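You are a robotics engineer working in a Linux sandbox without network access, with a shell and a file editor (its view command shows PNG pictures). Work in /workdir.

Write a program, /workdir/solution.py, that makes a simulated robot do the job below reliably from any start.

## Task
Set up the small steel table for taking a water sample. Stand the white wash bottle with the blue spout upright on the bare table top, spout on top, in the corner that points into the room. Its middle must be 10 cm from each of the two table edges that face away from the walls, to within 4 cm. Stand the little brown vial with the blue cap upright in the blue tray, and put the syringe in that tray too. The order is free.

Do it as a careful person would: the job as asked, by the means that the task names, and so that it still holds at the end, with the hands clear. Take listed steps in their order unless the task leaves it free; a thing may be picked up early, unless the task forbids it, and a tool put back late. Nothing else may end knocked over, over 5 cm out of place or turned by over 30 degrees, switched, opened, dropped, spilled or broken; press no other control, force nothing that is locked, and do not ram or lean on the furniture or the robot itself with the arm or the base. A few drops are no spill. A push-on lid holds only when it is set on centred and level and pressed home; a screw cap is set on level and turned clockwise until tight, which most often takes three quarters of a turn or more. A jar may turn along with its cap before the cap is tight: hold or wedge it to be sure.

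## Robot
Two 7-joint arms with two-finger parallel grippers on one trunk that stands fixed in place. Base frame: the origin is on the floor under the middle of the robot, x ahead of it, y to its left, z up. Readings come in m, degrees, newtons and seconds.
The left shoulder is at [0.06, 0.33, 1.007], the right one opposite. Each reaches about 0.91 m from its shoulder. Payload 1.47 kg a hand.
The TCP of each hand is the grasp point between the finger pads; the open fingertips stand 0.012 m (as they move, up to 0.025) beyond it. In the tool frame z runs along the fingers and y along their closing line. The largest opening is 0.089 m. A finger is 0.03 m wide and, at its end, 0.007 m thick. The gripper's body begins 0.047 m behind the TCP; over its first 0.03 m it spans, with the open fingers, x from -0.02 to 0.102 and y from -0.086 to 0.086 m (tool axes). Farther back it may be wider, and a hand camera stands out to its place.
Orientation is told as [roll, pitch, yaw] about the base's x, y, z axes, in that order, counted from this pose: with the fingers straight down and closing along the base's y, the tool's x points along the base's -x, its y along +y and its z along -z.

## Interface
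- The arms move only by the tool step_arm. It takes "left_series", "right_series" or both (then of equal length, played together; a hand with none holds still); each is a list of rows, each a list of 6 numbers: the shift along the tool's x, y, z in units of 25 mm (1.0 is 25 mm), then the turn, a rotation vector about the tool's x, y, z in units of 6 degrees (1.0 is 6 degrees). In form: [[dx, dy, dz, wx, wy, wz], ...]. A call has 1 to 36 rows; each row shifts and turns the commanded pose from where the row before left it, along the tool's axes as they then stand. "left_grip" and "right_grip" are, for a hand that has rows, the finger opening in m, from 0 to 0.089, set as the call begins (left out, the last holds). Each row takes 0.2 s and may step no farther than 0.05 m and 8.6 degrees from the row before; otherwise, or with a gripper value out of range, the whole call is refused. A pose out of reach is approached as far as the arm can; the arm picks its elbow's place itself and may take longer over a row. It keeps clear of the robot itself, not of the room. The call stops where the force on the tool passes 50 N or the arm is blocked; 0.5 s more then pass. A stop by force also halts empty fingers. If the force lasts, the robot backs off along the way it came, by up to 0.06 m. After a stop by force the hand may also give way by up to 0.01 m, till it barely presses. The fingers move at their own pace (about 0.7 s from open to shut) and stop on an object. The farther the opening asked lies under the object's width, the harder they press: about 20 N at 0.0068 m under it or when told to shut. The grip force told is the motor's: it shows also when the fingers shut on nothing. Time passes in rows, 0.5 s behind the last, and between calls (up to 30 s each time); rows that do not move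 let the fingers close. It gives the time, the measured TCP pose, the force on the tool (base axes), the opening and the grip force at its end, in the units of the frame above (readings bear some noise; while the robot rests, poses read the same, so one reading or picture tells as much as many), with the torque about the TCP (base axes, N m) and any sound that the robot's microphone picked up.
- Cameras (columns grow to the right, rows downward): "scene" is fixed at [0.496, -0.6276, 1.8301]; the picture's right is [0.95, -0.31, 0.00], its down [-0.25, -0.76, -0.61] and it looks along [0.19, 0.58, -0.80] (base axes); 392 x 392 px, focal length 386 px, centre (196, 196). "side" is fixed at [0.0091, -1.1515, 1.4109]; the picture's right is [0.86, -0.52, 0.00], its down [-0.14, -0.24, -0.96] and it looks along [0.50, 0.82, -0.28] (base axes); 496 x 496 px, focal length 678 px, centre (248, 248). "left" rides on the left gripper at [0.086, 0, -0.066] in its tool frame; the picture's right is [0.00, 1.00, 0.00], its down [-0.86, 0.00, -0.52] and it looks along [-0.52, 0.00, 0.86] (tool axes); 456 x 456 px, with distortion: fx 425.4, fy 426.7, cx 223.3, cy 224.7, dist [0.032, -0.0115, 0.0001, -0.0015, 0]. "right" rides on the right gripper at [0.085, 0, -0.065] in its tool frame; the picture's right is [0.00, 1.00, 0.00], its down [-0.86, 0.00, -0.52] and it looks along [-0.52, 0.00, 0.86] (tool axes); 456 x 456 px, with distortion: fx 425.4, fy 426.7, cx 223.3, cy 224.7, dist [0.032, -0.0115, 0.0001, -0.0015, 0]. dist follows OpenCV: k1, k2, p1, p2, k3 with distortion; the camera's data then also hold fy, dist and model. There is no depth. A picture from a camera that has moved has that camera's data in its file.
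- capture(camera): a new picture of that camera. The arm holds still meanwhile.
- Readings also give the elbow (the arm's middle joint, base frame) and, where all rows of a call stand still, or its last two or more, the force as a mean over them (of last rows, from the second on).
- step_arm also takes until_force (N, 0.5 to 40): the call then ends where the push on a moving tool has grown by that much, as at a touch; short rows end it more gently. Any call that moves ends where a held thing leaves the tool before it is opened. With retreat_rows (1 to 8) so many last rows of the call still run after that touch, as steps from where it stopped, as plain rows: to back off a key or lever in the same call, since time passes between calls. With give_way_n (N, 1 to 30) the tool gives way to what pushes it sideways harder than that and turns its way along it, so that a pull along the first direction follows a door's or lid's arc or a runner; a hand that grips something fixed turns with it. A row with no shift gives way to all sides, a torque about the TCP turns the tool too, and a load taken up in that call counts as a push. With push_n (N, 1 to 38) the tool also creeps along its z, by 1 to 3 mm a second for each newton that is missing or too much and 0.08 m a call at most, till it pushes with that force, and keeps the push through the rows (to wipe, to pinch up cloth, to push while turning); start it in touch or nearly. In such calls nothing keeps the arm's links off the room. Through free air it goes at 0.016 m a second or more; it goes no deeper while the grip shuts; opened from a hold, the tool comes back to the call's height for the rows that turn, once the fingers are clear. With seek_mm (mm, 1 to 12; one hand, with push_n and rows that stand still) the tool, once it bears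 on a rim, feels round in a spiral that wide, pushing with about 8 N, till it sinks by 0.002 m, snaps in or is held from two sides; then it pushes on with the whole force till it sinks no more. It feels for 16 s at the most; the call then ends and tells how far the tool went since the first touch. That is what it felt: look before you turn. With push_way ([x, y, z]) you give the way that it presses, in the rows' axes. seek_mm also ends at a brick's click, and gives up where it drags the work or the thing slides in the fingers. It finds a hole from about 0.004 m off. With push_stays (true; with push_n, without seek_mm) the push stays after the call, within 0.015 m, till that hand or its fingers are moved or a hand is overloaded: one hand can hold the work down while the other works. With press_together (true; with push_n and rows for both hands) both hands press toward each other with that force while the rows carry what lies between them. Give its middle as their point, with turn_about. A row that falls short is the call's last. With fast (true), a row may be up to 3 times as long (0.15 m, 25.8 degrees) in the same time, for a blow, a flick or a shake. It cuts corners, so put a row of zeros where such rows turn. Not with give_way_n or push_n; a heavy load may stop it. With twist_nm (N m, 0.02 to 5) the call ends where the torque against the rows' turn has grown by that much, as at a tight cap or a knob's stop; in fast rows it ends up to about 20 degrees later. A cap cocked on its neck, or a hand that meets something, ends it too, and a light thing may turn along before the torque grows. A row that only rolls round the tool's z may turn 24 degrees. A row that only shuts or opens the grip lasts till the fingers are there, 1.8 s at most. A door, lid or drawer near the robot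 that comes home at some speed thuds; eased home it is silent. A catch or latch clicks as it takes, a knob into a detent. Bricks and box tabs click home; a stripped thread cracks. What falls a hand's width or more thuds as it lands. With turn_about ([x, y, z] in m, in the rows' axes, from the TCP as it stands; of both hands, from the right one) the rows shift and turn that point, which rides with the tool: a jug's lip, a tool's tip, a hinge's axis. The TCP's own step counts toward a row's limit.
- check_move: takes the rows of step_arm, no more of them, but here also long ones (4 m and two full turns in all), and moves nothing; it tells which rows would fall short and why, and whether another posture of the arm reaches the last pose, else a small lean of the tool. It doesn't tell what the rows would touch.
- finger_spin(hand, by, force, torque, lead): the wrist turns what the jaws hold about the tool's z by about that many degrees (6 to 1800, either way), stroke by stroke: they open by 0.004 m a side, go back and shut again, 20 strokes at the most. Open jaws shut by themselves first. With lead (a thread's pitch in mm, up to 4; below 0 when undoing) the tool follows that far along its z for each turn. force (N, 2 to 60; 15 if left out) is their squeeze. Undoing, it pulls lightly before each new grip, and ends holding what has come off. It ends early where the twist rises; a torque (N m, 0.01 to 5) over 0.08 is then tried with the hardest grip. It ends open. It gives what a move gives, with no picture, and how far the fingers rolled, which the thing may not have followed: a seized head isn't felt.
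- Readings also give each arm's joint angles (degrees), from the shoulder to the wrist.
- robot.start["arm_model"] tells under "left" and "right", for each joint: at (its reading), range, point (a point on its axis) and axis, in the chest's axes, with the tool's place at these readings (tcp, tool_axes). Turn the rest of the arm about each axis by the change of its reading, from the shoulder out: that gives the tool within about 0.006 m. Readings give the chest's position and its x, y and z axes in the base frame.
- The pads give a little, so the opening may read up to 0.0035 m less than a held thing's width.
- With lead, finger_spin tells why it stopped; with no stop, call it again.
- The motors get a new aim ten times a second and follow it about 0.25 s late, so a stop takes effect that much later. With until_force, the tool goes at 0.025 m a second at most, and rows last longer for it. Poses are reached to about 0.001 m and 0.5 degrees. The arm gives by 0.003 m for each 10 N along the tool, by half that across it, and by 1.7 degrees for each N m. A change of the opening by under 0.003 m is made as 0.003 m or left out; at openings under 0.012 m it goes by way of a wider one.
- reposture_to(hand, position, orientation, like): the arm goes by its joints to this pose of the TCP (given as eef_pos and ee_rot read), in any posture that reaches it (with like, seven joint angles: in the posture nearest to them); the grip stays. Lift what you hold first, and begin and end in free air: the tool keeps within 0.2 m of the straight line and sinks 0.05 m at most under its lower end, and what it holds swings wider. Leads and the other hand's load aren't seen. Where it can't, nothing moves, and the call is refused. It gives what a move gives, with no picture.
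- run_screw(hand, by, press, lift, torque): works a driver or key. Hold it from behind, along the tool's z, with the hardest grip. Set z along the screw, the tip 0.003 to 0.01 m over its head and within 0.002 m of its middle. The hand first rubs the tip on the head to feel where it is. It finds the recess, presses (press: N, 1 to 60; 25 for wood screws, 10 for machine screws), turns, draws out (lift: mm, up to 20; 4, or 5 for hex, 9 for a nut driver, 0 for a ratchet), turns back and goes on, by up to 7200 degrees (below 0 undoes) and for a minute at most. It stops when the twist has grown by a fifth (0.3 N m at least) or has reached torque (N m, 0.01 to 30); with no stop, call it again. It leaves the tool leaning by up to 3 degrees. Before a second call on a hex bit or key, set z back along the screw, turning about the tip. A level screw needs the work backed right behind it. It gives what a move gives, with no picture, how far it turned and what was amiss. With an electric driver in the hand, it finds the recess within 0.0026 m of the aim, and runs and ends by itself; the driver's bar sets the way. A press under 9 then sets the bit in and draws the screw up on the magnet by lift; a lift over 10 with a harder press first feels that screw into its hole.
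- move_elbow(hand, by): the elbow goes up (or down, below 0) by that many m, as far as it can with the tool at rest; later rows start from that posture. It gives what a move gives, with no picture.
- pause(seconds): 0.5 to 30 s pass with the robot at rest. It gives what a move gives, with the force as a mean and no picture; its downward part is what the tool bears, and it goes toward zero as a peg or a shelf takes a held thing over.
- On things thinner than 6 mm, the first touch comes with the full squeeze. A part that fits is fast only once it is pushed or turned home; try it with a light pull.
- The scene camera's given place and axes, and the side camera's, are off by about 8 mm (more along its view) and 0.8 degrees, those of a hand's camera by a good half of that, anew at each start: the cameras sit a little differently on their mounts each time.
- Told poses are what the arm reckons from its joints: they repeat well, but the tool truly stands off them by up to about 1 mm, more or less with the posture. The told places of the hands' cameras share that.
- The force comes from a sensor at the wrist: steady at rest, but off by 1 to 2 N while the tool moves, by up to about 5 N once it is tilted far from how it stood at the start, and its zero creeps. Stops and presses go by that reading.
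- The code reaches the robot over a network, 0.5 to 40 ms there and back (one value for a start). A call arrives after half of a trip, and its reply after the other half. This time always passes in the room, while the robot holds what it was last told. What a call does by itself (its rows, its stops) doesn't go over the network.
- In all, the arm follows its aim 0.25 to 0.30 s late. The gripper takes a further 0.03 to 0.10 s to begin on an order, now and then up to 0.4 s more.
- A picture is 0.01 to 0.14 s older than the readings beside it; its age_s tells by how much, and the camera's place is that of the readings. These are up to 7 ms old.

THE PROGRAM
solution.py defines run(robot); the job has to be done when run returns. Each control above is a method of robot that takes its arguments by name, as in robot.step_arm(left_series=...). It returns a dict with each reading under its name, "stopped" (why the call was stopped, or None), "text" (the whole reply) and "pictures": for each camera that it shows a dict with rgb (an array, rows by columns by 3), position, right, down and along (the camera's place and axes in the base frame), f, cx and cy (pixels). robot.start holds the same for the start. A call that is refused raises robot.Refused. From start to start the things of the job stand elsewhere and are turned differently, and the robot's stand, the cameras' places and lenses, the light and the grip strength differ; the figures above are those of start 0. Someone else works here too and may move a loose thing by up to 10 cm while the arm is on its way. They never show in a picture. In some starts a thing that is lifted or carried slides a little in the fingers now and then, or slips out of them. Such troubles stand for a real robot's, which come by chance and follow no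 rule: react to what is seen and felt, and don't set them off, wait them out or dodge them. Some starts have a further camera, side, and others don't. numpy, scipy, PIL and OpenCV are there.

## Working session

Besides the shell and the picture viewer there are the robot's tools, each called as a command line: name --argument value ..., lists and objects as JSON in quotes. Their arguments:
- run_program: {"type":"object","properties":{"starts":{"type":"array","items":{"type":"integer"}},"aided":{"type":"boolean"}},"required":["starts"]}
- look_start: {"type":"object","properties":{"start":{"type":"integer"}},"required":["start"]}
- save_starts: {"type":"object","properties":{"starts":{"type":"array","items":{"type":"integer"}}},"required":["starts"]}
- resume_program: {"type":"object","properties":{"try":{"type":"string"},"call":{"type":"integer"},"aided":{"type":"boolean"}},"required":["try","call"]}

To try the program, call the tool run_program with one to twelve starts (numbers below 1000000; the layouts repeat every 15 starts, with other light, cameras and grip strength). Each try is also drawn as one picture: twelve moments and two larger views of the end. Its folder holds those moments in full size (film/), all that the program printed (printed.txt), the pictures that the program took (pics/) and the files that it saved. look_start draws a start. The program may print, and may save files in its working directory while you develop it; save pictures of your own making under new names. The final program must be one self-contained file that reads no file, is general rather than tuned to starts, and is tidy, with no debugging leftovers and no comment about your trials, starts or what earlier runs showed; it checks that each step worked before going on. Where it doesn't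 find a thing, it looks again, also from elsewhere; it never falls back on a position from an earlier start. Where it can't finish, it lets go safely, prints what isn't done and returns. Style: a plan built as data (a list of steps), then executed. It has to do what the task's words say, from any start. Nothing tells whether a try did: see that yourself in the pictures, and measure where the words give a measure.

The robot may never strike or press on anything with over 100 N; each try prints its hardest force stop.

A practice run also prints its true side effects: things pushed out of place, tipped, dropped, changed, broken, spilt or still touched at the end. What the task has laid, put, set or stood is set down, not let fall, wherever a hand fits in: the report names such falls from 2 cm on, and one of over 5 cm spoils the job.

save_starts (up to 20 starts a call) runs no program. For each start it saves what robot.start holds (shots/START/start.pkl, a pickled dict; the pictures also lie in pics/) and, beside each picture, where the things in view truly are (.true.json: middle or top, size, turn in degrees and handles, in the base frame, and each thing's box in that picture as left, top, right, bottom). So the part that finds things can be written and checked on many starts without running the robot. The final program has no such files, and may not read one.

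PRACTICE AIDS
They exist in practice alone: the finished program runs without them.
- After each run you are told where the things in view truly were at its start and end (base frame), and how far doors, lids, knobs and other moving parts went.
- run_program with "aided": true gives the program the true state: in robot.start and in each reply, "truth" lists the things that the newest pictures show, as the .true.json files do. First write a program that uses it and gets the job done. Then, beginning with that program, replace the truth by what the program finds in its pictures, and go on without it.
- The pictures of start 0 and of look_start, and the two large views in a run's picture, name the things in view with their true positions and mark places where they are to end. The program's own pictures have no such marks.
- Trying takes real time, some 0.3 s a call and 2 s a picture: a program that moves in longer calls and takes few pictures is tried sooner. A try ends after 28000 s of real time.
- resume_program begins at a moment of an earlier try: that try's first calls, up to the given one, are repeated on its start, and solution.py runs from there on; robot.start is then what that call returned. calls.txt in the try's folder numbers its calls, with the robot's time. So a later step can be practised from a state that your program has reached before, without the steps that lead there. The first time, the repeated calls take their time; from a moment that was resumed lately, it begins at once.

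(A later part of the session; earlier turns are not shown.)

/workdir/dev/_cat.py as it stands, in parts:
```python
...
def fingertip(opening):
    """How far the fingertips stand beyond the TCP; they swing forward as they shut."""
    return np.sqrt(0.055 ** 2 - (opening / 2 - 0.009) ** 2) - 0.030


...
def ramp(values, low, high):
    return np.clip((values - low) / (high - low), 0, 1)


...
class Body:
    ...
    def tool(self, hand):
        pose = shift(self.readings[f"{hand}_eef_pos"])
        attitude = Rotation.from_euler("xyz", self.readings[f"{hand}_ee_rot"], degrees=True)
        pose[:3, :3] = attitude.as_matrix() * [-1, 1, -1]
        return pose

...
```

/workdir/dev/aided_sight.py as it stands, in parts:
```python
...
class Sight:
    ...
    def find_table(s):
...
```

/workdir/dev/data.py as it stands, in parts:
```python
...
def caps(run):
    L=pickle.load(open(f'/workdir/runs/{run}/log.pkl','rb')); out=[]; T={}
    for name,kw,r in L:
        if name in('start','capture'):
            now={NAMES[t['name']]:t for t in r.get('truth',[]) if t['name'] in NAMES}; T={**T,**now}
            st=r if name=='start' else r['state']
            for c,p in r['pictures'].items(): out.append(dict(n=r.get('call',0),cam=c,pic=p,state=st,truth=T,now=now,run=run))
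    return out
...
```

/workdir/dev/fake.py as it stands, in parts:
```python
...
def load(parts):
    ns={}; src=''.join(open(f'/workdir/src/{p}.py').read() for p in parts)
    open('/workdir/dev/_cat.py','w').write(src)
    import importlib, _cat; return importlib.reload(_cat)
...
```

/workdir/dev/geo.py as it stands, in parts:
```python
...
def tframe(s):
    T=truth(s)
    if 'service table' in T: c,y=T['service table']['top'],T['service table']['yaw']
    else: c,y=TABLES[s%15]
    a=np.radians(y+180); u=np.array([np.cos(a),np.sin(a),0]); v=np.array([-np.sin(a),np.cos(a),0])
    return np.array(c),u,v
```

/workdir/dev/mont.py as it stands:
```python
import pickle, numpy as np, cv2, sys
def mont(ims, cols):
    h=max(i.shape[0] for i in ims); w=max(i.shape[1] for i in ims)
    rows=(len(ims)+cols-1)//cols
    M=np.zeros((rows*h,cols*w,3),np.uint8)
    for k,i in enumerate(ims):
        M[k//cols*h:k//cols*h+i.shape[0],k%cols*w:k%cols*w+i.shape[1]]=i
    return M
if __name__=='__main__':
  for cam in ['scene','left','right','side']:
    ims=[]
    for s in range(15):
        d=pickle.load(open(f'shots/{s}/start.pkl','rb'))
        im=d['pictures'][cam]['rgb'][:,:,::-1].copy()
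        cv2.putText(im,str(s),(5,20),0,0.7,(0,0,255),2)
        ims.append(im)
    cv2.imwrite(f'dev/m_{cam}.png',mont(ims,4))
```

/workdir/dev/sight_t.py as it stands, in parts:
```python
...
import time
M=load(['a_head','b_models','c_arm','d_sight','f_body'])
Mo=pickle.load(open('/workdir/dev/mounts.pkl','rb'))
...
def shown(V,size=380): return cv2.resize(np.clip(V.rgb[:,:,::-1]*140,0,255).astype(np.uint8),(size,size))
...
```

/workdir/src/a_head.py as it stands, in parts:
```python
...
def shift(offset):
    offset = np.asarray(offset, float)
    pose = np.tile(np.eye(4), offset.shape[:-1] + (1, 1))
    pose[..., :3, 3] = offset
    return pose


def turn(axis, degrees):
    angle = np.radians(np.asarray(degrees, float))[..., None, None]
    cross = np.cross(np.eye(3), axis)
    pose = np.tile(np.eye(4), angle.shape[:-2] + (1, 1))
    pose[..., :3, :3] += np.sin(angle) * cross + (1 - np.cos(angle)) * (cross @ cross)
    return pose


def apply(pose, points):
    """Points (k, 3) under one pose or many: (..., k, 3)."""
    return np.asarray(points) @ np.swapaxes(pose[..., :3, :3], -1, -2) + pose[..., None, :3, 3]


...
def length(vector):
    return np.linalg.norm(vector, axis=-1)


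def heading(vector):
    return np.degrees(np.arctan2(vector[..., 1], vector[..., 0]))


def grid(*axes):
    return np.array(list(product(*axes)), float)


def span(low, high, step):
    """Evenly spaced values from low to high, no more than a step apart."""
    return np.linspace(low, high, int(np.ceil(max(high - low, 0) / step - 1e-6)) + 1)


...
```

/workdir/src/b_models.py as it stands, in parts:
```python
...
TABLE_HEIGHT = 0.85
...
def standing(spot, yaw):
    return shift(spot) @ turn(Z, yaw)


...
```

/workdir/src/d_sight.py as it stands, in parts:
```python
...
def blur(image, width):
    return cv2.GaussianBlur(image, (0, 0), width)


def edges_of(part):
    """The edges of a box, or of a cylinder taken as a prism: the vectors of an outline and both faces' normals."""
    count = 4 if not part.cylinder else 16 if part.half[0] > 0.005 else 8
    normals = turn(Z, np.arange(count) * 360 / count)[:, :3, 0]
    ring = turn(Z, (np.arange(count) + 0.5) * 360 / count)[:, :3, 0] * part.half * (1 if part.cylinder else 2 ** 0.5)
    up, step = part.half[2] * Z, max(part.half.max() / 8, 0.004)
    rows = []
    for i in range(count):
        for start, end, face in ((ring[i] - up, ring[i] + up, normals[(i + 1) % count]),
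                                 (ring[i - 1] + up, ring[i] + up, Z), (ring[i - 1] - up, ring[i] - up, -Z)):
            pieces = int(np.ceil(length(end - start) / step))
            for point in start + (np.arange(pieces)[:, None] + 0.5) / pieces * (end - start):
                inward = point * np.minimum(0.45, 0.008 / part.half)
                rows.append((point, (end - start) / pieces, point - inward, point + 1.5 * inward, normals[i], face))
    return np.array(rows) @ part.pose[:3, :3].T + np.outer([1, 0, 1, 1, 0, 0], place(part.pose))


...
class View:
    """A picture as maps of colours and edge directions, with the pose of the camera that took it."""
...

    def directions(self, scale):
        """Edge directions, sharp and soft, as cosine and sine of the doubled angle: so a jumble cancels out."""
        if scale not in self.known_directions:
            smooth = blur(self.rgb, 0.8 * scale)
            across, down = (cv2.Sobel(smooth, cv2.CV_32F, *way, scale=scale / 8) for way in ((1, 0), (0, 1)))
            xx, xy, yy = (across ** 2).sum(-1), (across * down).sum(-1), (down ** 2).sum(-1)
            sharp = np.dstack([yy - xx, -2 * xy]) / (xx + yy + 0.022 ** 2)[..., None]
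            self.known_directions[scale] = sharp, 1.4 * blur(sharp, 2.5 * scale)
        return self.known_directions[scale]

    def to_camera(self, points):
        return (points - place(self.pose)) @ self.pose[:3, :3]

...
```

View /workdir/dev/v.png

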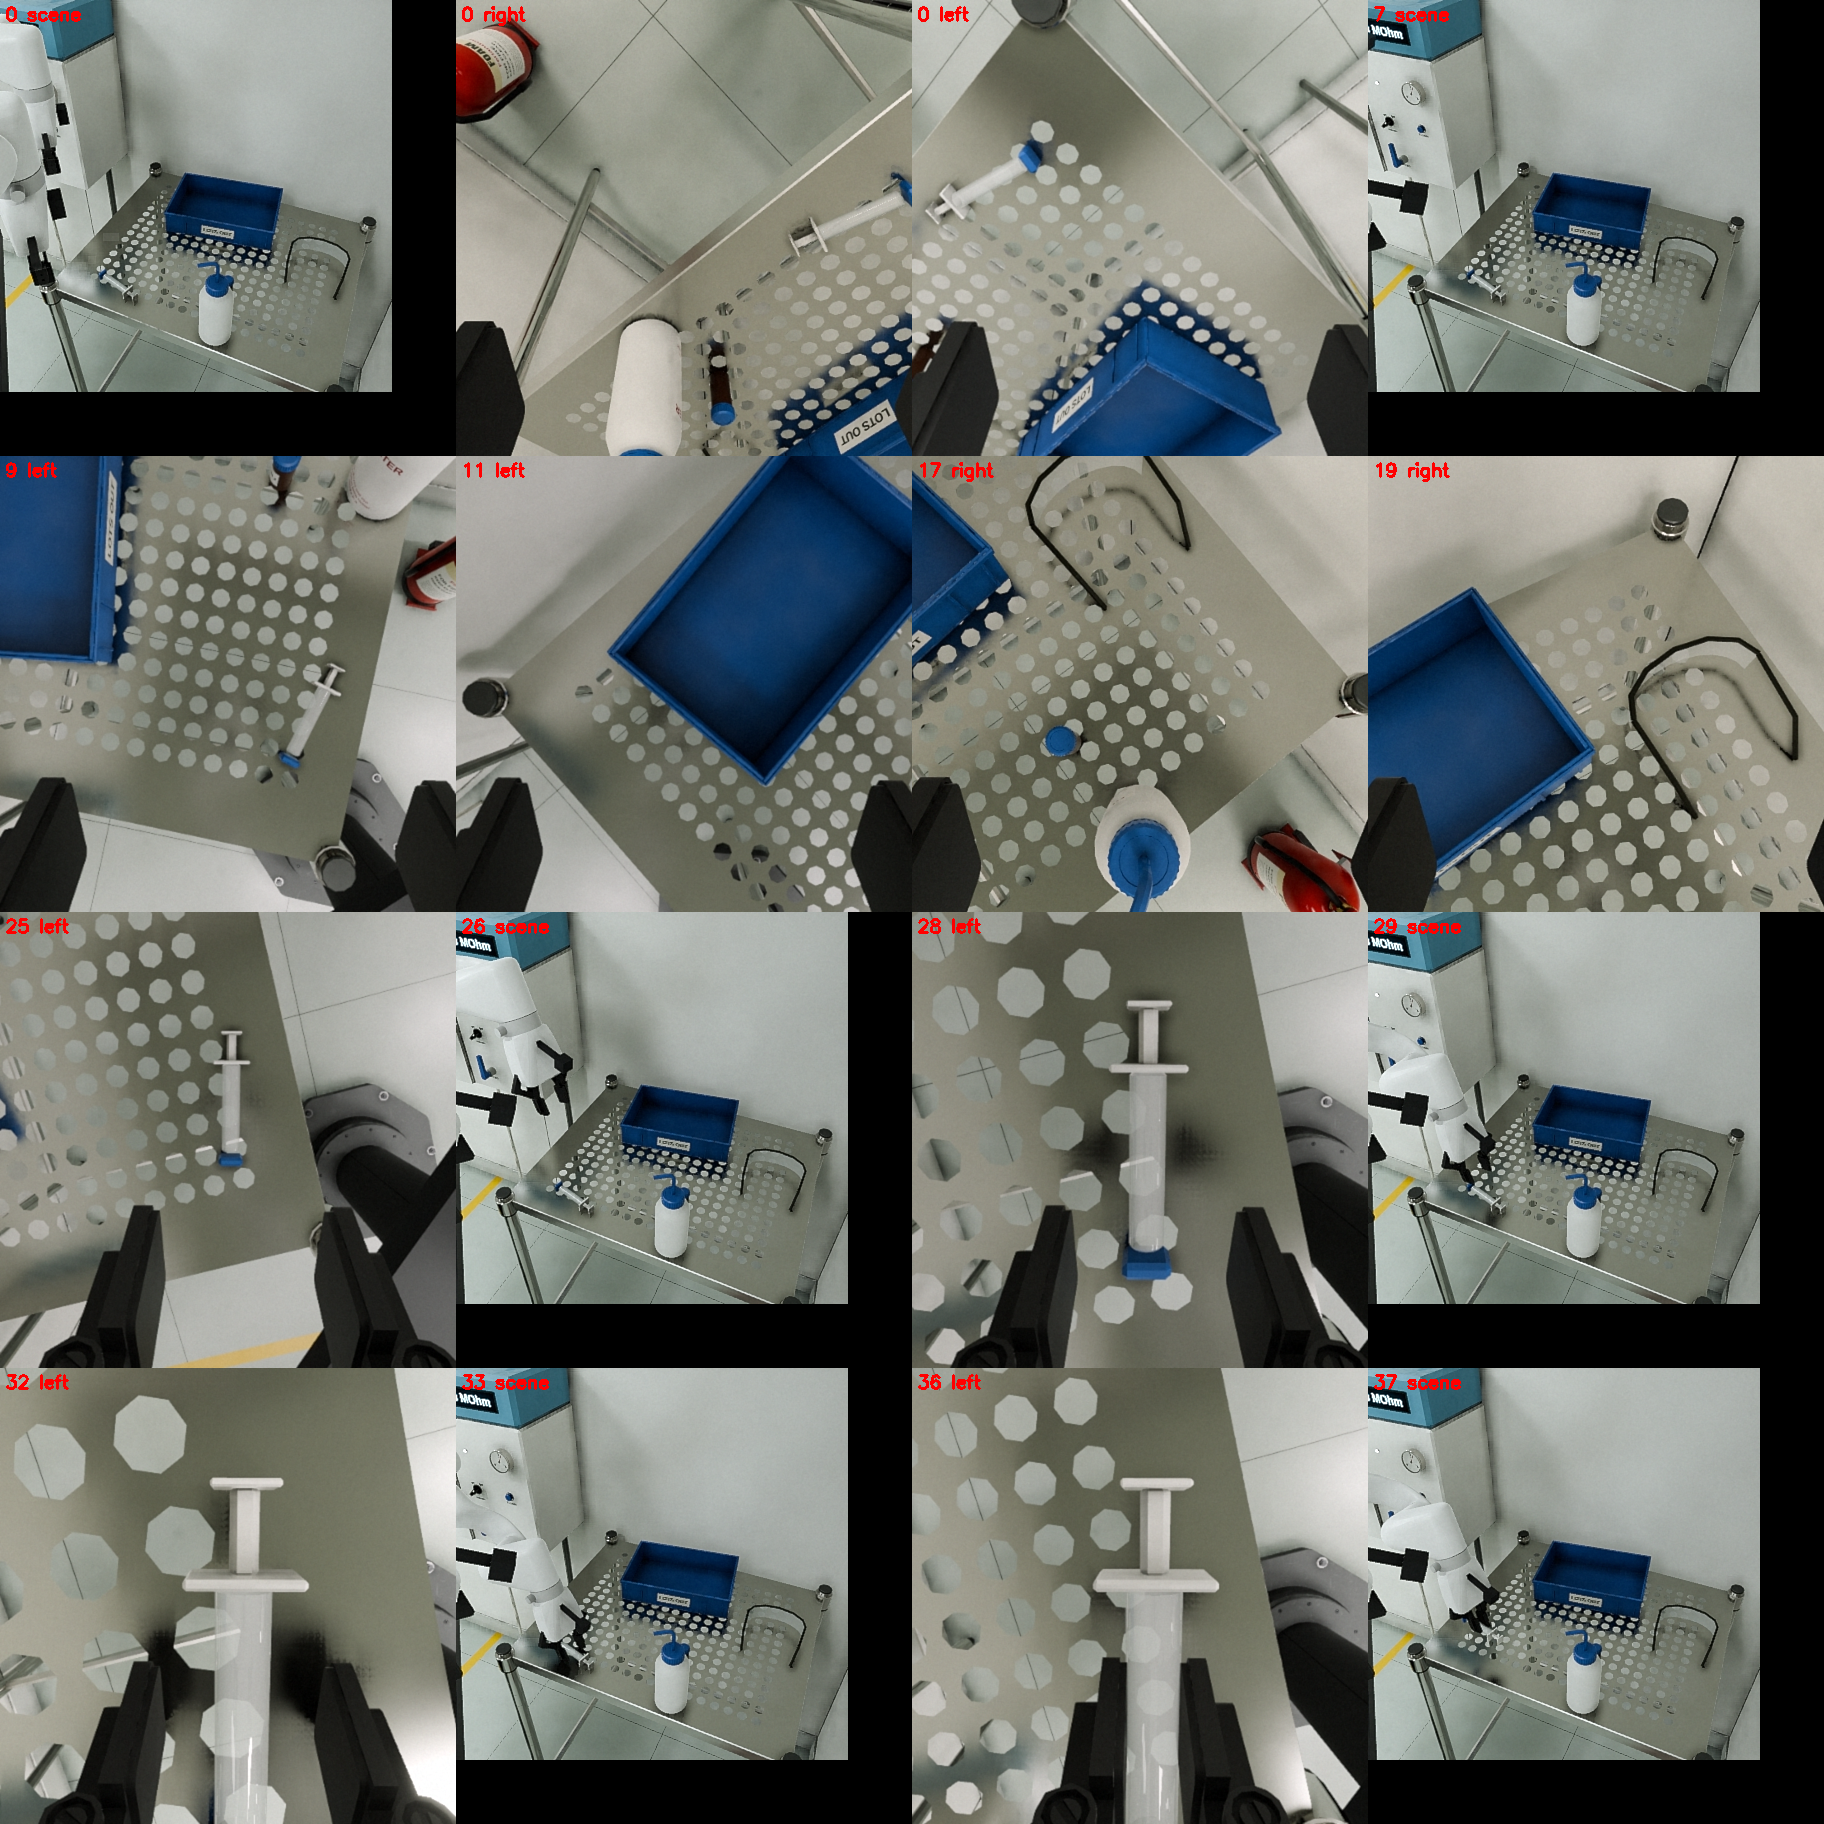

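```bash
cd /workdir
python3 - <<'E'
import re
p='/workdir/src/d_sight.py'; s=open(p).read()
old=s[s.index("    def directions(self, scale):"):s.index("    def to_camera(self, points):")]
new='''    def directions(self, scale):
        """The picture's edge directions at a scale, sharp and soft."""
        if scale not in self.known_directions:
            sharp = edge_directions(self.rgb, scale)
            self.known_directions[scale] = sharp, 1.4 * blur(sharp, 2.5 * scale)
        return self.known_directions[scale]

'''
s=s.replace(old,new)
s=s.replace('''def edges_of(part):''','''def edge_directions(image, scale, faint=0.022):
    """The way that edges run, as cosine and sine of the doubled angle: so a jumble cancels out."""
    smooth = blur(image, 0.8 * scale)
    across, down = (cv2.Sobel(smooth, cv2.CV_32F, *way, scale=scale / 8) for way in ((1, 0), (0, 1)))
    xx, xy, yy = (across ** 2).sum(-1), (across * down).sum(-1), (down ** 2).sum(-1)
    return np.dstack([yy - xx, -2 * xy]) / (xx + yy + faint ** 2)[..., None]


def edges_of(part):''')
open(p,'w').write(s)
E
cat > src/d_table.py <<'E'
HOLES = grid(np.linspace(-0.265, 0.265, 18), np.linspace(-0.21, 0.21, 15), [0])
HOLE_RADIUS = 0.01


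def holes_in(view, cell=0.002):
    """The middles of the round holes that a view shows at the height of the table top."""
    corner = np.array([0.0, -1.1, TABLE_HEIGHT])
    plane = corner + cell * np.insert(np.dstack(np.meshgrid(np.arange(1.4 / cell), np.arange(2.2 / cell))), 2, 0, -1)
    pixels = view.pixels(view.to_camera(plane)).astype(np.float32)
    directions = edge_directions(cv2.remap(view.rgb, pixels, None, cv2.INTER_LINEAR), 1, 0.015)
    offsets = np.arange(-8, 9) + 1j * np.arange(-8, 9)[:, None]
    ring = np.exp(-(np.abs(offsets) - HOLE_RADIUS / cell) ** 2)
    ring = -ring / ring.sum() * np.exp(2j * np.angle(offsets))
    roundness = cv2.filter2D(directions[..., 0], -1, ring.real) + cv2.filter2D(directions[..., 1], -1, ring.imag)
    rows, columns = np.nonzero((roundness > 0.45) & (roundness == cv2.dilate(roundness, np.ones((23, 23)))))
    down, across = np.gradient(roundness)
    bend = cv2.Laplacian(roundness, -1)[rows, columns] / 2
    return plane[rows, columns] - cell * np.c_[across[rows, columns], down[rows, columns], 0 * rows] / bend[:, None]
E
sed -i "s/'d_sight','f_body'/'d_sight','d_table','f_body'/" dev/sight_t.py
cat > dev/dbg.py <<'E'
from sight_t import *
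from mont import mont
ims=[]
for s in map(int,sys.argv[1:]):
    st=pickle.load(open(f'/workdir/shots/{s}/start.pkl','rb'))
    for c in ('scene','left','right','side'):
        V=M.View(st['pictures'][c]); t=time.time(); H=M.holes_in(V); t=time.time()-t
        im=shown(V,V.size[0])
        for uv in V.pixels(V.to_camera(H)): cv2.circle(im,tuple(uv.round().astype(int).tolist()),2,(0,0,255),-1)
        ims.append(cv2.resize(im,(400,400))); print(s,c,len(H),round(t,2))
cv2.imwrite('v.png',mont(ims,4))
E
cd dev && python3 dbg.py 0 9 12
```

```text
0 scene 61 0.19
0 left 30 0.15
0 right 25 0.14
0 side 39 0.15
9 scene 115 0.15
9 left 13 0.15
9 right 66 0.15
9 side 123 0.14
12 scene 50 0.14
12 left 32 0.14
12 right 37 0.14
12 side 42 0.14
```

View /workdir/dev/v.png

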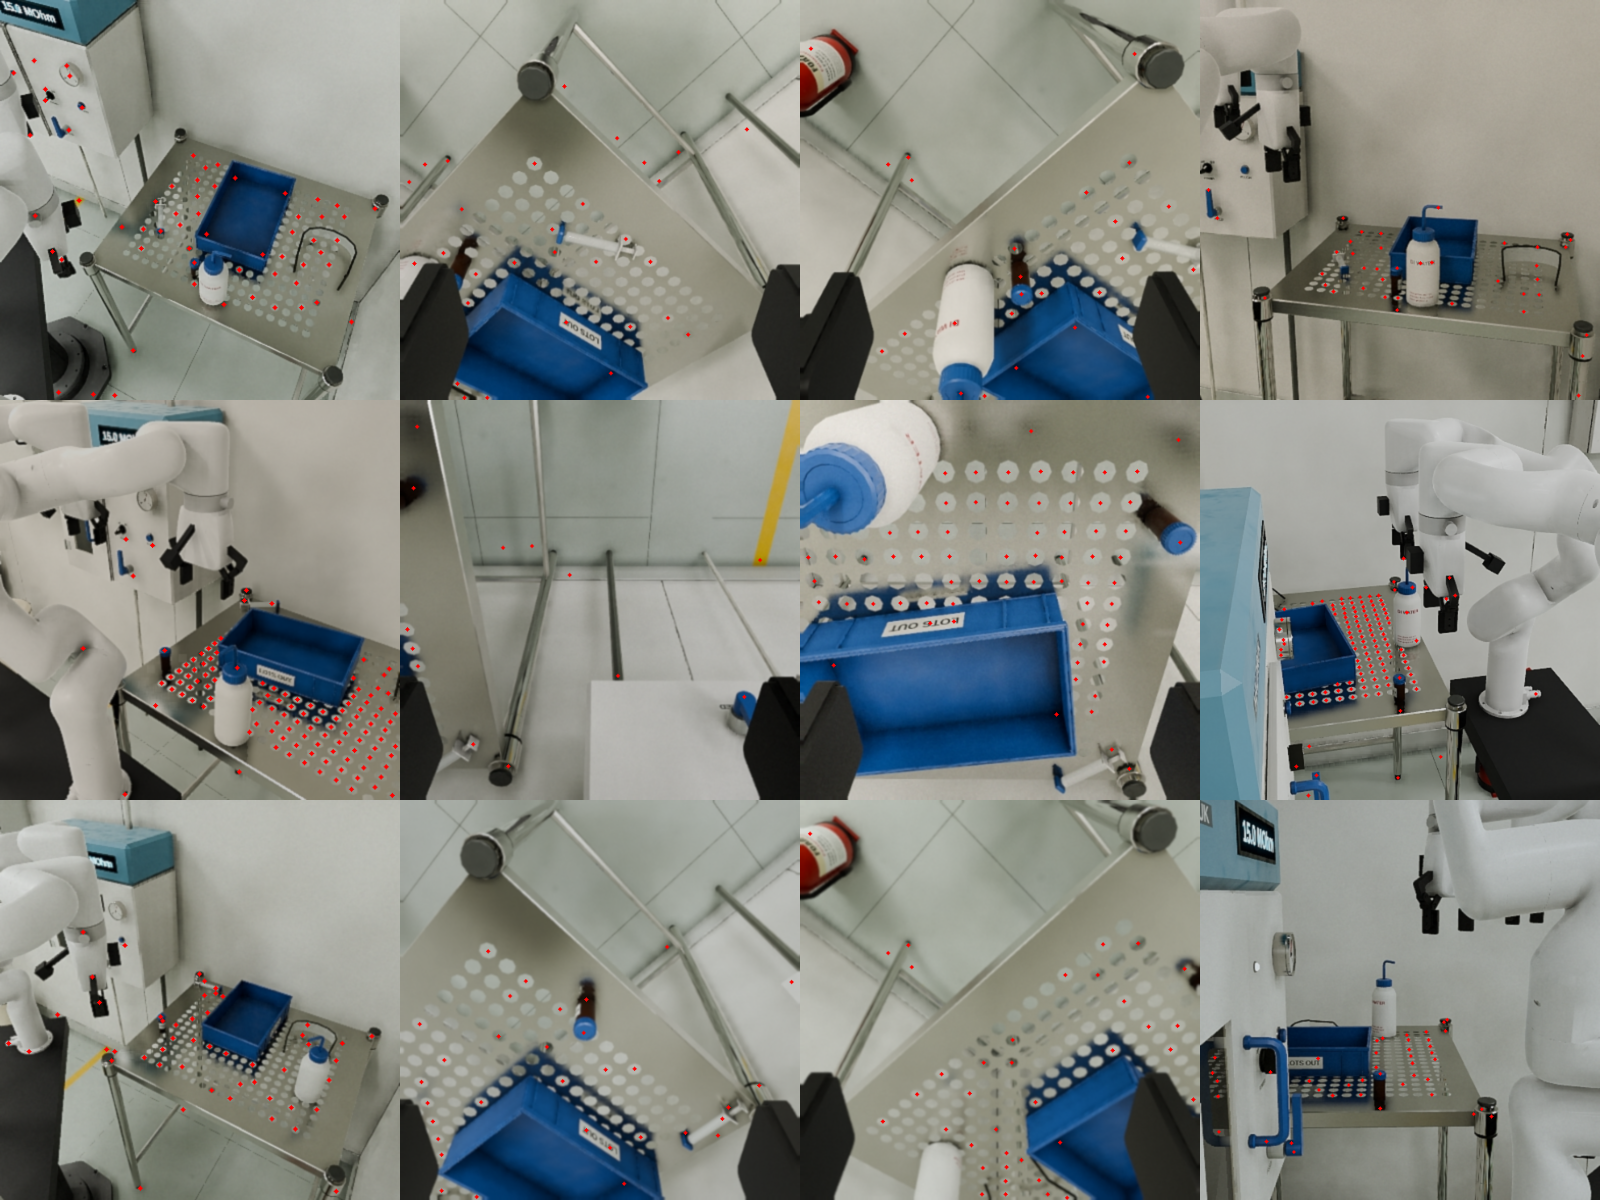

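```bash
cd /workdir && python3 - <<'E'
p='/workdir/src/d_table.py'; s=open(p).read()
s=s.replace("""    rows, columns = np.nonzero((roundness > 0.45) & (roundness == cv2.dilate(roundness, np.ones((23, 23)))))
""","""    highest = cv2.dilate(roundness, cv2.getStructuringElement(cv2.MORPH_ELLIPSE, (25, 25)))
    rows, columns = np.nonzero((roundness > 0.55) & (roundness == highest))
""")
open(p,'w').write(s)
E
cd dev && cat > dbg.py <<'E'
from sight_t import *
for s in range(20):
    st=pickle.load(open(f'/workdir/shots/{s}/start.pkl','rb')); c,u,v=geo.tframe(s%15); T=M.standing(c,M.heading(u)); line=f'{s:2} '
    for cam in ('scene','left','right','side'):
        H=M.holes_in(M.View(st['pictures'][cam])); L=M.apply(np.linalg.inv(T),H); on=(abs(L[:,:2])<[0.3,0.24]).all(1)
        line+=f'| {cam} {on.sum():3}/{(~on).sum():2} '
    print(line)
E
python3 dbg.py
```

```text
 0 | scene 134/ 9 | left  75/ 1 | right  54/ 3 | side  69/ 6 
 1 | scene 172/ 4 | left  92/ 2 | right  98/ 4 | side 132/ 5 
 2 | scene 109/10 | left  72/ 2 | right  83/ 5 | side  60/ 9 
 3 | scene 134/ 6 | left  90/ 0 | right  72/ 1 | side 102/10 
 4 | scene 149/10 | left  68/ 1 | right 117/ 4 | side 117/ 4 
 5 | scene 159/ 6 | left  80/ 0 | right 113/ 1 | side 149/ 5 
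 6 | scene 102/ 5 | left  66/ 1 | right  95/ 1 | side  93/ 3 
 7 | scene 119/ 6 | left  51/ 0 | right  45/ 1 | side  29/11 
 8 | scene 164/ 9 | left 104/ 1 | right 106/ 2 | side 141/ 6 
 9 | scene  86/ 6 | left   3/ 2 | right  50/ 2 | side  96/ 5 
10 | scene 128/ 9 | left  88/ 0 | right 136/ 2 | side 114/ 2 
11 | scene 153/ 1 | left  60/ 1 | right 112/ 3 | side 187/ 6 
12 | scene 130/10 | left  89/ 1 | right 106/ 0 | side 103/13 
13 | scene 150/ 7 | left  67/ 1 | right  78/ 1 | side 128/ 9 
14 | scene  78/ 3 | left  51/ 2 | right   1/ 1 | side  88/ 3 
15 | scene 146/ 8 | left  66/ 0 | right  67/ 1 | side  88/ 0 
16 | scene 156/ 6 | left  91/ 1 | right 118/ 2 | side  94/ 3 
17 | scene 109/ 7 | left  70/ 1 | right  70/ 5 | side  81/ 3 
18 | scene 182/ 8 | left  71/ 0 | right  96/ 2 | side 123/ 5 
19 | scene 141/24 | left  69/ 1 | right 122/ 2 | side 134/ 5 
```

```bash
cd /workdir && cat >> src/d_table.py <<'E'


def table_around(sightings):
    """The table's pose from the holes of several views, measured from the rows nearest to the robot."""
    ways, holes = [], []
    for points in sightings:
        first, second = np.nonzero(np.abs(cdist(points, points) - 0.0306) < 0.003)
        ways += list(heading(points[second] - points[first]))
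        holes += list(points[np.bincount(first, minlength=len(points)) >= 2])
    if len(holes) < 20:
        return None
    yaw = np.angle(np.exp(4j * np.radians(ways)).sum(), deg=True) / 4
    yaw += 90 * np.floor((heading(np.mean(holes, 0)) - yaw) / 90)
    low, high = np.sort(apply(turn(Z, -yaw), holes), 0)[[1, -2]]
    return turn(Z, yaw) @ shift(np.maximum(low + HOLES.max(0), (low + high) / 2))


# The outline of a fingertip as the hand's camera sees it, from the middle of the tip's inner edge.
FINGER_EDGES = np.array([((-0.0148, 0, -0.016), (-0.0148, 0, -0.003)), ((-0.012, 0, -0.001), (0.012, 0, -0.001)),
                         ((0.015, 0.0025, -0.0013), (0.015, 0.0072, -0.0013)),
                         ((0.015, 0.0076, -0.003), (0.015, 0.0076, -0.017))])


def mount_by_fingers(views, tool, opening):
    """The shift and roll that a hand's camera has on its mount, from where it sees the black fingertips."""
    view = views[-1]
    bright = ramp(np.max([view.rgb.max(-1) for view in views], 0), 0.3, 0.8)
    one = np.linspace(FINGER_EDGES[:, 0], FINGER_EDGES[:, 1], 8) + [0, opening / 2, fingertip(opening)]
    points = view.to_camera(apply(tool, np.stack([one, one * [1, -1, 1]])))
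    along = np.gradient(view.pixels(points), axis=1)
    outward = along[..., ::-1] * [1, -1] / length(along)[..., None] * np.reshape([-1, 1], (2, 1, 1, 1))

    def mounts(moves):
        return shift(moves[:, :3]) @ turn(Z, np.degrees(moves[:, 3] / 0.1))

    best = np.zeros(4)
    for width, moves in ((8, 0.002 * grid(span(-9, 9, 1), span(-9, 9, 1), span(-12, 12, 2), [0])),
                         *[(width, step * grid(*[span(-2, 2, 1)] * 4)) for width, step in ((4, 0.001), (2, 0.0005), (2, 0.0002))]):
        pixels = view.pixels(apply(np.linalg.inv(mounts(best + moves)), points.reshape(-1, 3)))
        outer, inner = (cv2.remap(blur(bright, width / 2), np.float32(pixels + side * width * outward.reshape(-1, 2)),
                                  None, cv2.INTER_LINEAR, None, cv2.BORDER_REPLICATE) for side in (1, -1))
        best = best + moves[np.argmax((outer - inner).mean(1))]
    return mounts(best[None])[0], (outer - inner).mean(1).max()
E
cd dev && cat > dbg.py <<'E'
from sight_t import *
for s in range(20):
    st=pickle.load(open(f'/workdir/shots/{s}/start.pkl','rb')); c,u,v=geo.tframe(s%15); T=M.standing(c,M.heading(u)); line=f'{s:2} '
    H={cam:M.holes_in(M.View(st['pictures'][cam])) for cam in st['pictures']}
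    for cams in (('scene','left','right'),('scene','left','right','side'),('scene',)):
        E=M.table_around([H[c] for c in cams]); D=np.linalg.inv(T)@E
        line+=f'| {D[0,3]*1000:4.0f} {D[1,3]*1000:4.0f} {M.heading(D[:3,0]):5.1f} '
    print(line)
E
python3 dbg.py; cat > dbg2.py <<'E'
from sight_t import *
for run in AIDED:
  for h in M.HANDS:
    C=[k for k in caps(run) if k['cam']==h]; x=Mo[run,h]; line=f'{run[4:]:7} {h[0]} '
    for lo,hi in((0.04,0.05),(0.054,0.06),(0.07,0.08),(0.085,0.09)):
        K=[k for k in C if lo<k['state'][h+'_gripper_width']<hi and k['state'][h+'_finger_force']<3]
        if not K: line+='|'+' '*29; continue
        K=K[:1] if lo<0.08 else K[:3]; k=K[-1]; t,R=geo.tool(k['state'],h); T=M.shift(t); T[:3,:3]=R
        Vs=[M.View(k['pic']) for k in K]; m,sc=M.mount_by_fingers(Vs,T,k['state'][h+'_gripper_width'])
        tip=Vs[-1].to_camera(M.apply(T,[[0,0,0.015]])); mt=M.shift(x[:3]); mt[:3,:3]=Rot.from_rotvec(x[3:]).as_matrix()
        d=(M.apply(m@np.linalg.inv(mt),tip)-tip)[0]*1000
        line+=f'| {d[0]:4.1f} {d[1]:4.1f} {d[2]:5.1f} r{M.heading(m[:3,0])-np.degrees(x[5]):5.1f} {sc:.2f} '
    print(line)
E
python3 dbg2.py
```

```text
 0 |    5   10   0.5 |    3    7   0.5 |   17   18   0.9 
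 1 |   -1   12  -0.3 |   -2    7  -0.1 |   -9   18  -0.7 
 2 |    1   -9   0.4 |    1    4   0.4 |   15  -18   0.2 
 3 |    2   -4  -0.2 |    7   -4  -0.1 |   10   -5  -0.3 
 4 |   -1  -18  -0.3 |   -1   -9  -0.1 |    3  -18  -0.2 
 5 |    2   -0   0.1 |    2   -1   0.2 |    1    6   0.4 
 6 |   -6   -4  -0.0 |   -6   -9   0.0 |   -6    2   0.2 
 7 |  -13    0  -0.2 |   -8   -9  -0.3 |  -13    1  -0.5 
 8 |  -11    7  -0.0 |   -3    7   0.0 |  -11   13   0.1 
 9 |   -8  -18   0.3 |  -11  -18   0.3 |   24  -17   0.4 
10 |   -7   15   0.8 |   -7   15   0.5 |   -8   24   1.2 
11 |    1  -27  -0.2 |    1  -15  -0.1 |   13  -26  -0.4 
12 |   -1    4  -0.4 |   -5   57  -0.4 |   -1   10  -0.6 
13 |    1   -3   0.3 |   -8   -3   0.3 |    1   23   0.3 
14 |  -10  -17   0.0 |  -11  -14   0.3 |    6  -17   0.1 
15 |   -9   -2   0.1 |   -9   -1   0.0 |   -9    3   0.2 
16 |    2    0  -0.1 |    1   -8  -0.1 |   10    8  -0.2 
17 |    6    3  -0.5 |    4    3  -0.3 |    9   -2  -0.6 
18 |    5    2   0.6 |    6    2   0.4 |    9    2   0.8 
19 |    7  -32   0.0 |    3  -18   0.0 |   15  -37   0.4 
start0  l |                             | 19.2 12.2 -25.0 r  1.5 0.14 |                             | 10.3 -20.9   3.5 r -0.8 0.12 
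start0  r | 15.1  8.9  27.8 r  1.3 0.18 |                             | 20.3 -1.2  12.9 r -2.1 0.10 | 16.7 -15.7  11.8 r -1.0 0.11 
start1  l |                             | 18.5  3.8  17.9 r -1.4 0.13 |                             | -12.6 -16.8  -2.8 r  1.8 0.07 
start1  r |                             |                             |                             | -11.1 -19.3  -1.2 r  2.2 0.09 
start2  l |                             | -14.8 -13.4  17.1 r  1.4 0.14 |                             | 10.9 -20.4  -1.3 r -2.3 0.11 
start2  r | -9.7  0.9   1.9 r  0.4 0.11 |                             | -12.9 23.6   9.9 r -0.4 0.14 | 20.9 18.2 -15.5 r -0.2 0.11 
start3  l | -13.7 10.1  32.8 r -0.9 0.16 | 19.5 -0.7  21.6 r -0.6 0.16 |                             | 23.8 15.7 -17.9 r  0.0 0.11 
start3  r |                             |                             | 17.8 21.4  -4.2 r -0.2 0.09 | -9.5 -17.1  -9.0 r  1.5 0.10 
start4  l |                             | 19.6 -0.5  24.7 r -0.6 0.14 |                             | -11.2 -18.5   1.1 r  2.1 0.11 
start4  r | 14.4 -14.0  12.3 r -0.8 0.15 |                             | 13.2 -25.9   4.3 r  0.2 0.15 | 14.1 -23.5   3.7 r -0.4 0.11 
start5  l | 16.7  6.1  17.4 r -1.7 0.16 | 17.2  5.2  21.3 r -1.2 0.13 |                             | 12.7 -22.2  -2.2 r -1.1 0.12 
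start5  r |                             |                             | 24.0 18.3 -14.2 r -1.2 0.24 | 17.1 -16.4  -1.5 r -1.7 0.10 
start6  l | -17.3  6.4  19.1 r  1.0 0.15 |                             |                             | -25.2 12.5 -17.0 r  1.0 0.11 
start6  r |                             | 16.3 -16.1  26.4 r  0.2 0.22 | -11.1 16.9  25.6 r -0.3 0.19 | -19.7 19.1  -5.6 r -0.5 0.12 
start7  l | -24.2 -14.1  27.5 r  1.1 0.12 |                             |                             | -18.0 -15.2  10.3 r -0.9 0.13 
start7  r |                             | -3.6  5.2  -0.6 r  0.7 0.12 | 23.6 10.2  14.7 r -1.0 0.13 | 27.3 16.9 -14.2 r -0.9 0.12 
start8  l | 11.5 17.0  26.1 r  1.4 0.18 | -17.8  4.7  19.3 r  1.5 0.13 |                             | 13.9 -18.4   4.3 r  0.7 0.11 
start8  r |                             |                             |                             | 10.0 -23.7  -6.9 r -1.2 0.11 
start9  l |                             |                             | -20.6 17.9  -7.4 r  0.7 0.11 | 10.6 -17.3  -4.6 r -1.8 0.10 
start9  r | -9.2 22.1  11.9 r -1.1 0.16 | 17.3  8.8  19.1 r -0.7 0.15 |                             | 16.6 -17.3   4.6 r  1.3 0.09 
start10 l | 17.1  9.1  21.6 r  0.5 0.20 | 18.7  4.7  21.0 r -2.5 0.15 |                             | -10.8 -21.5  -2.1 r  1.0 0.12 
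start10 r |                             |                             | -6.8 -21.0 -44.3 r  0.6 0.09 | -18.2 -22.9   1.5 r -1.9 0.15 
start11 l | 17.9  8.1  16.6 r  1.3 0.21 |                             |                             | -13.3 -19.9   1.1 r  0.1 0.11 
start11 r |                             | 14.3 -5.8  14.0 r -1.6 0.19 | 14.4 -0.8  -2.3 r -0.6 0.09 | -23.8 13.3 -20.9 r  1.8 0.11 
start12 l | 15.7 10.8  21.1 r  2.0 0.22 | 16.1 -1.1  -6.0 r -0.2 0.09 |                             | -14.1 -14.1  -0.7 r  2.2 0.06 
start12 r |                             |                             | -16.6  5.3  11.0 r  1.2 0.23 | -18.4 14.0  -8.4 r  0.7 0.11 
```

```bash
cd /workdir && sed -i 's/np.reshape(\[-1, 1\], (2, 1, 1, 1))/np.reshape([1, -1], (2, 1, 1, 1))/' src/d_table.py && cd dev && python3 dbg2.py
```

```text
start0  l |                             | -3.4 -1.3   2.1 r -0.3 0.73 |                             | -3.3 -0.8   2.8 r -0.3 0.70 
start0  r |  0.4 -0.1   1.3 r -0.1 0.69 |                             |  0.8  0.7   0.7 r -0.0 0.70 |  0.7  0.9   1.7 r  0.1 0.83 
start1  l |                             | -0.1 -0.4   0.8 r -0.2 0.73 |                             | -0.3 -0.3   1.3 r -0.1 0.58 
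start1  r |                             |                             |                             |  2.0 -4.5  -1.0 r  0.3 0.66 
start2  l |                             |  0.5 -0.2   1.3 r  0.0 0.66 |                             |  0.1  0.1   2.6 r  0.1 0.66 
start2  r | -1.1  1.2   0.9 r -0.2 0.68 |                             | -1.8  0.6   1.3 r -0.5 0.71 | -1.3  0.4   1.0 r -0.2 0.71 
start3  l | -0.0  0.5   1.3 r  0.0 0.66 |  0.0  1.0   1.4 r  0.1 0.81 |                             | -0.0  1.0   2.4 r  0.0 0.74 
start3  r |                             |                             | -0.1  3.4   1.5 r  0.1 0.61 |  0.1  3.1   1.9 r  0.1 0.45 
start4  l |                             |  0.8  1.0  -1.6 r  2.5 0.41 |                             |  0.7  0.5   1.1 r  0.1 0.66 
start4  r |  1.2 -0.9  -0.1 r  0.3 0.67 |                             |  2.1 -0.3   0.3 r  0.1 0.68 |  1.6 -0.6   0.6 r  0.1 0.73 
start5  l |  0.2 -0.2  -1.9 r -0.0 0.74 |  0.7 -0.5  -0.9 r  0.0 0.73 |                             |  0.8 -0.2  -0.9 r  0.2 0.66 
start5  r |                             |                             |  4.1  0.3  -0.8 r  0.3 0.83 |  4.2  0.1   0.1 r  0.1 0.72 
start6  l | -0.8 -0.8  -0.1 r  0.3 0.68 |                             |                             | -1.3 -0.7   0.9 r -0.1 0.73 
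start6  r |                             |  1.3  1.4   0.1 r -0.1 0.66 |  0.6  1.2   1.2 r -0.3 0.75 |  0.4  1.2   2.1 r -0.3 0.75 
start7  l |  0.3  0.2  -0.6 r -0.2 0.60 |                             |                             | -0.1  0.3   0.6 r -0.0 0.70 
start7  r |                             |  4.6  2.4   3.5 r  0.3 0.48 |  4.4  2.9   3.0 r  0.1 0.85 |  4.4  2.2   2.5 r  0.3 0.78 
start8  l |  0.4 -0.2  -0.5 r -0.1 0.57 |  0.1 -0.2   1.5 r  0.0 0.81 |                             |  0.1  0.1   1.7 r  0.0 0.75 
start8  r |                             |                             |                             | -1.6 -2.5  -4.2 r -0.2 0.70 
start9  l |                             |                             | -1.5  0.2   0.1 r -0.4 0.81 | -1.1  0.7   0.8 r  0.1 0.67 
start9  r |  0.3 -0.5  -0.2 r  0.1 0.69 |  1.3 -0.4   0.3 r -0.3 0.59 |                             |  0.5 -0.7   1.0 r -0.2 0.64 
start10 l |  0.7  0.1   0.5 r  0.2 0.55 |  1.2  0.1  -0.8 r -0.1 0.75 |                             |  0.9 -0.2   0.4 r -0.2 0.68 
start10 r |                             |                             | -4.0 -1.0  -3.1 r  0.0 0.77 | -4.3 -0.7  -3.5 r  0.1 0.48 
start11 l |  0.1  0.4  -1.1 r  0.2 0.70 |                             |                             |  0.1  0.4  -0.2 r -0.0 0.67 
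start11 r |                             |  0.0  0.7  -1.2 r  0.2 0.56 |  1.6  0.2  -1.2 r  0.0 0.81 |  1.0  1.0  -0.4 r  0.2 0.75 
start12 l |  0.2 -0.3  -0.6 r  0.2 0.74 |  0.2 -0.3  -0.3 r  0.1 0.52 |                             |  0.5 -0.5   0.5 r  0.0 0.56 
start12 r |                             |                             |  1.4 -4.0  -1.7 r  0.1 0.85 |  1.1 -3.4  -0.8 r  0.2 0.75 
```

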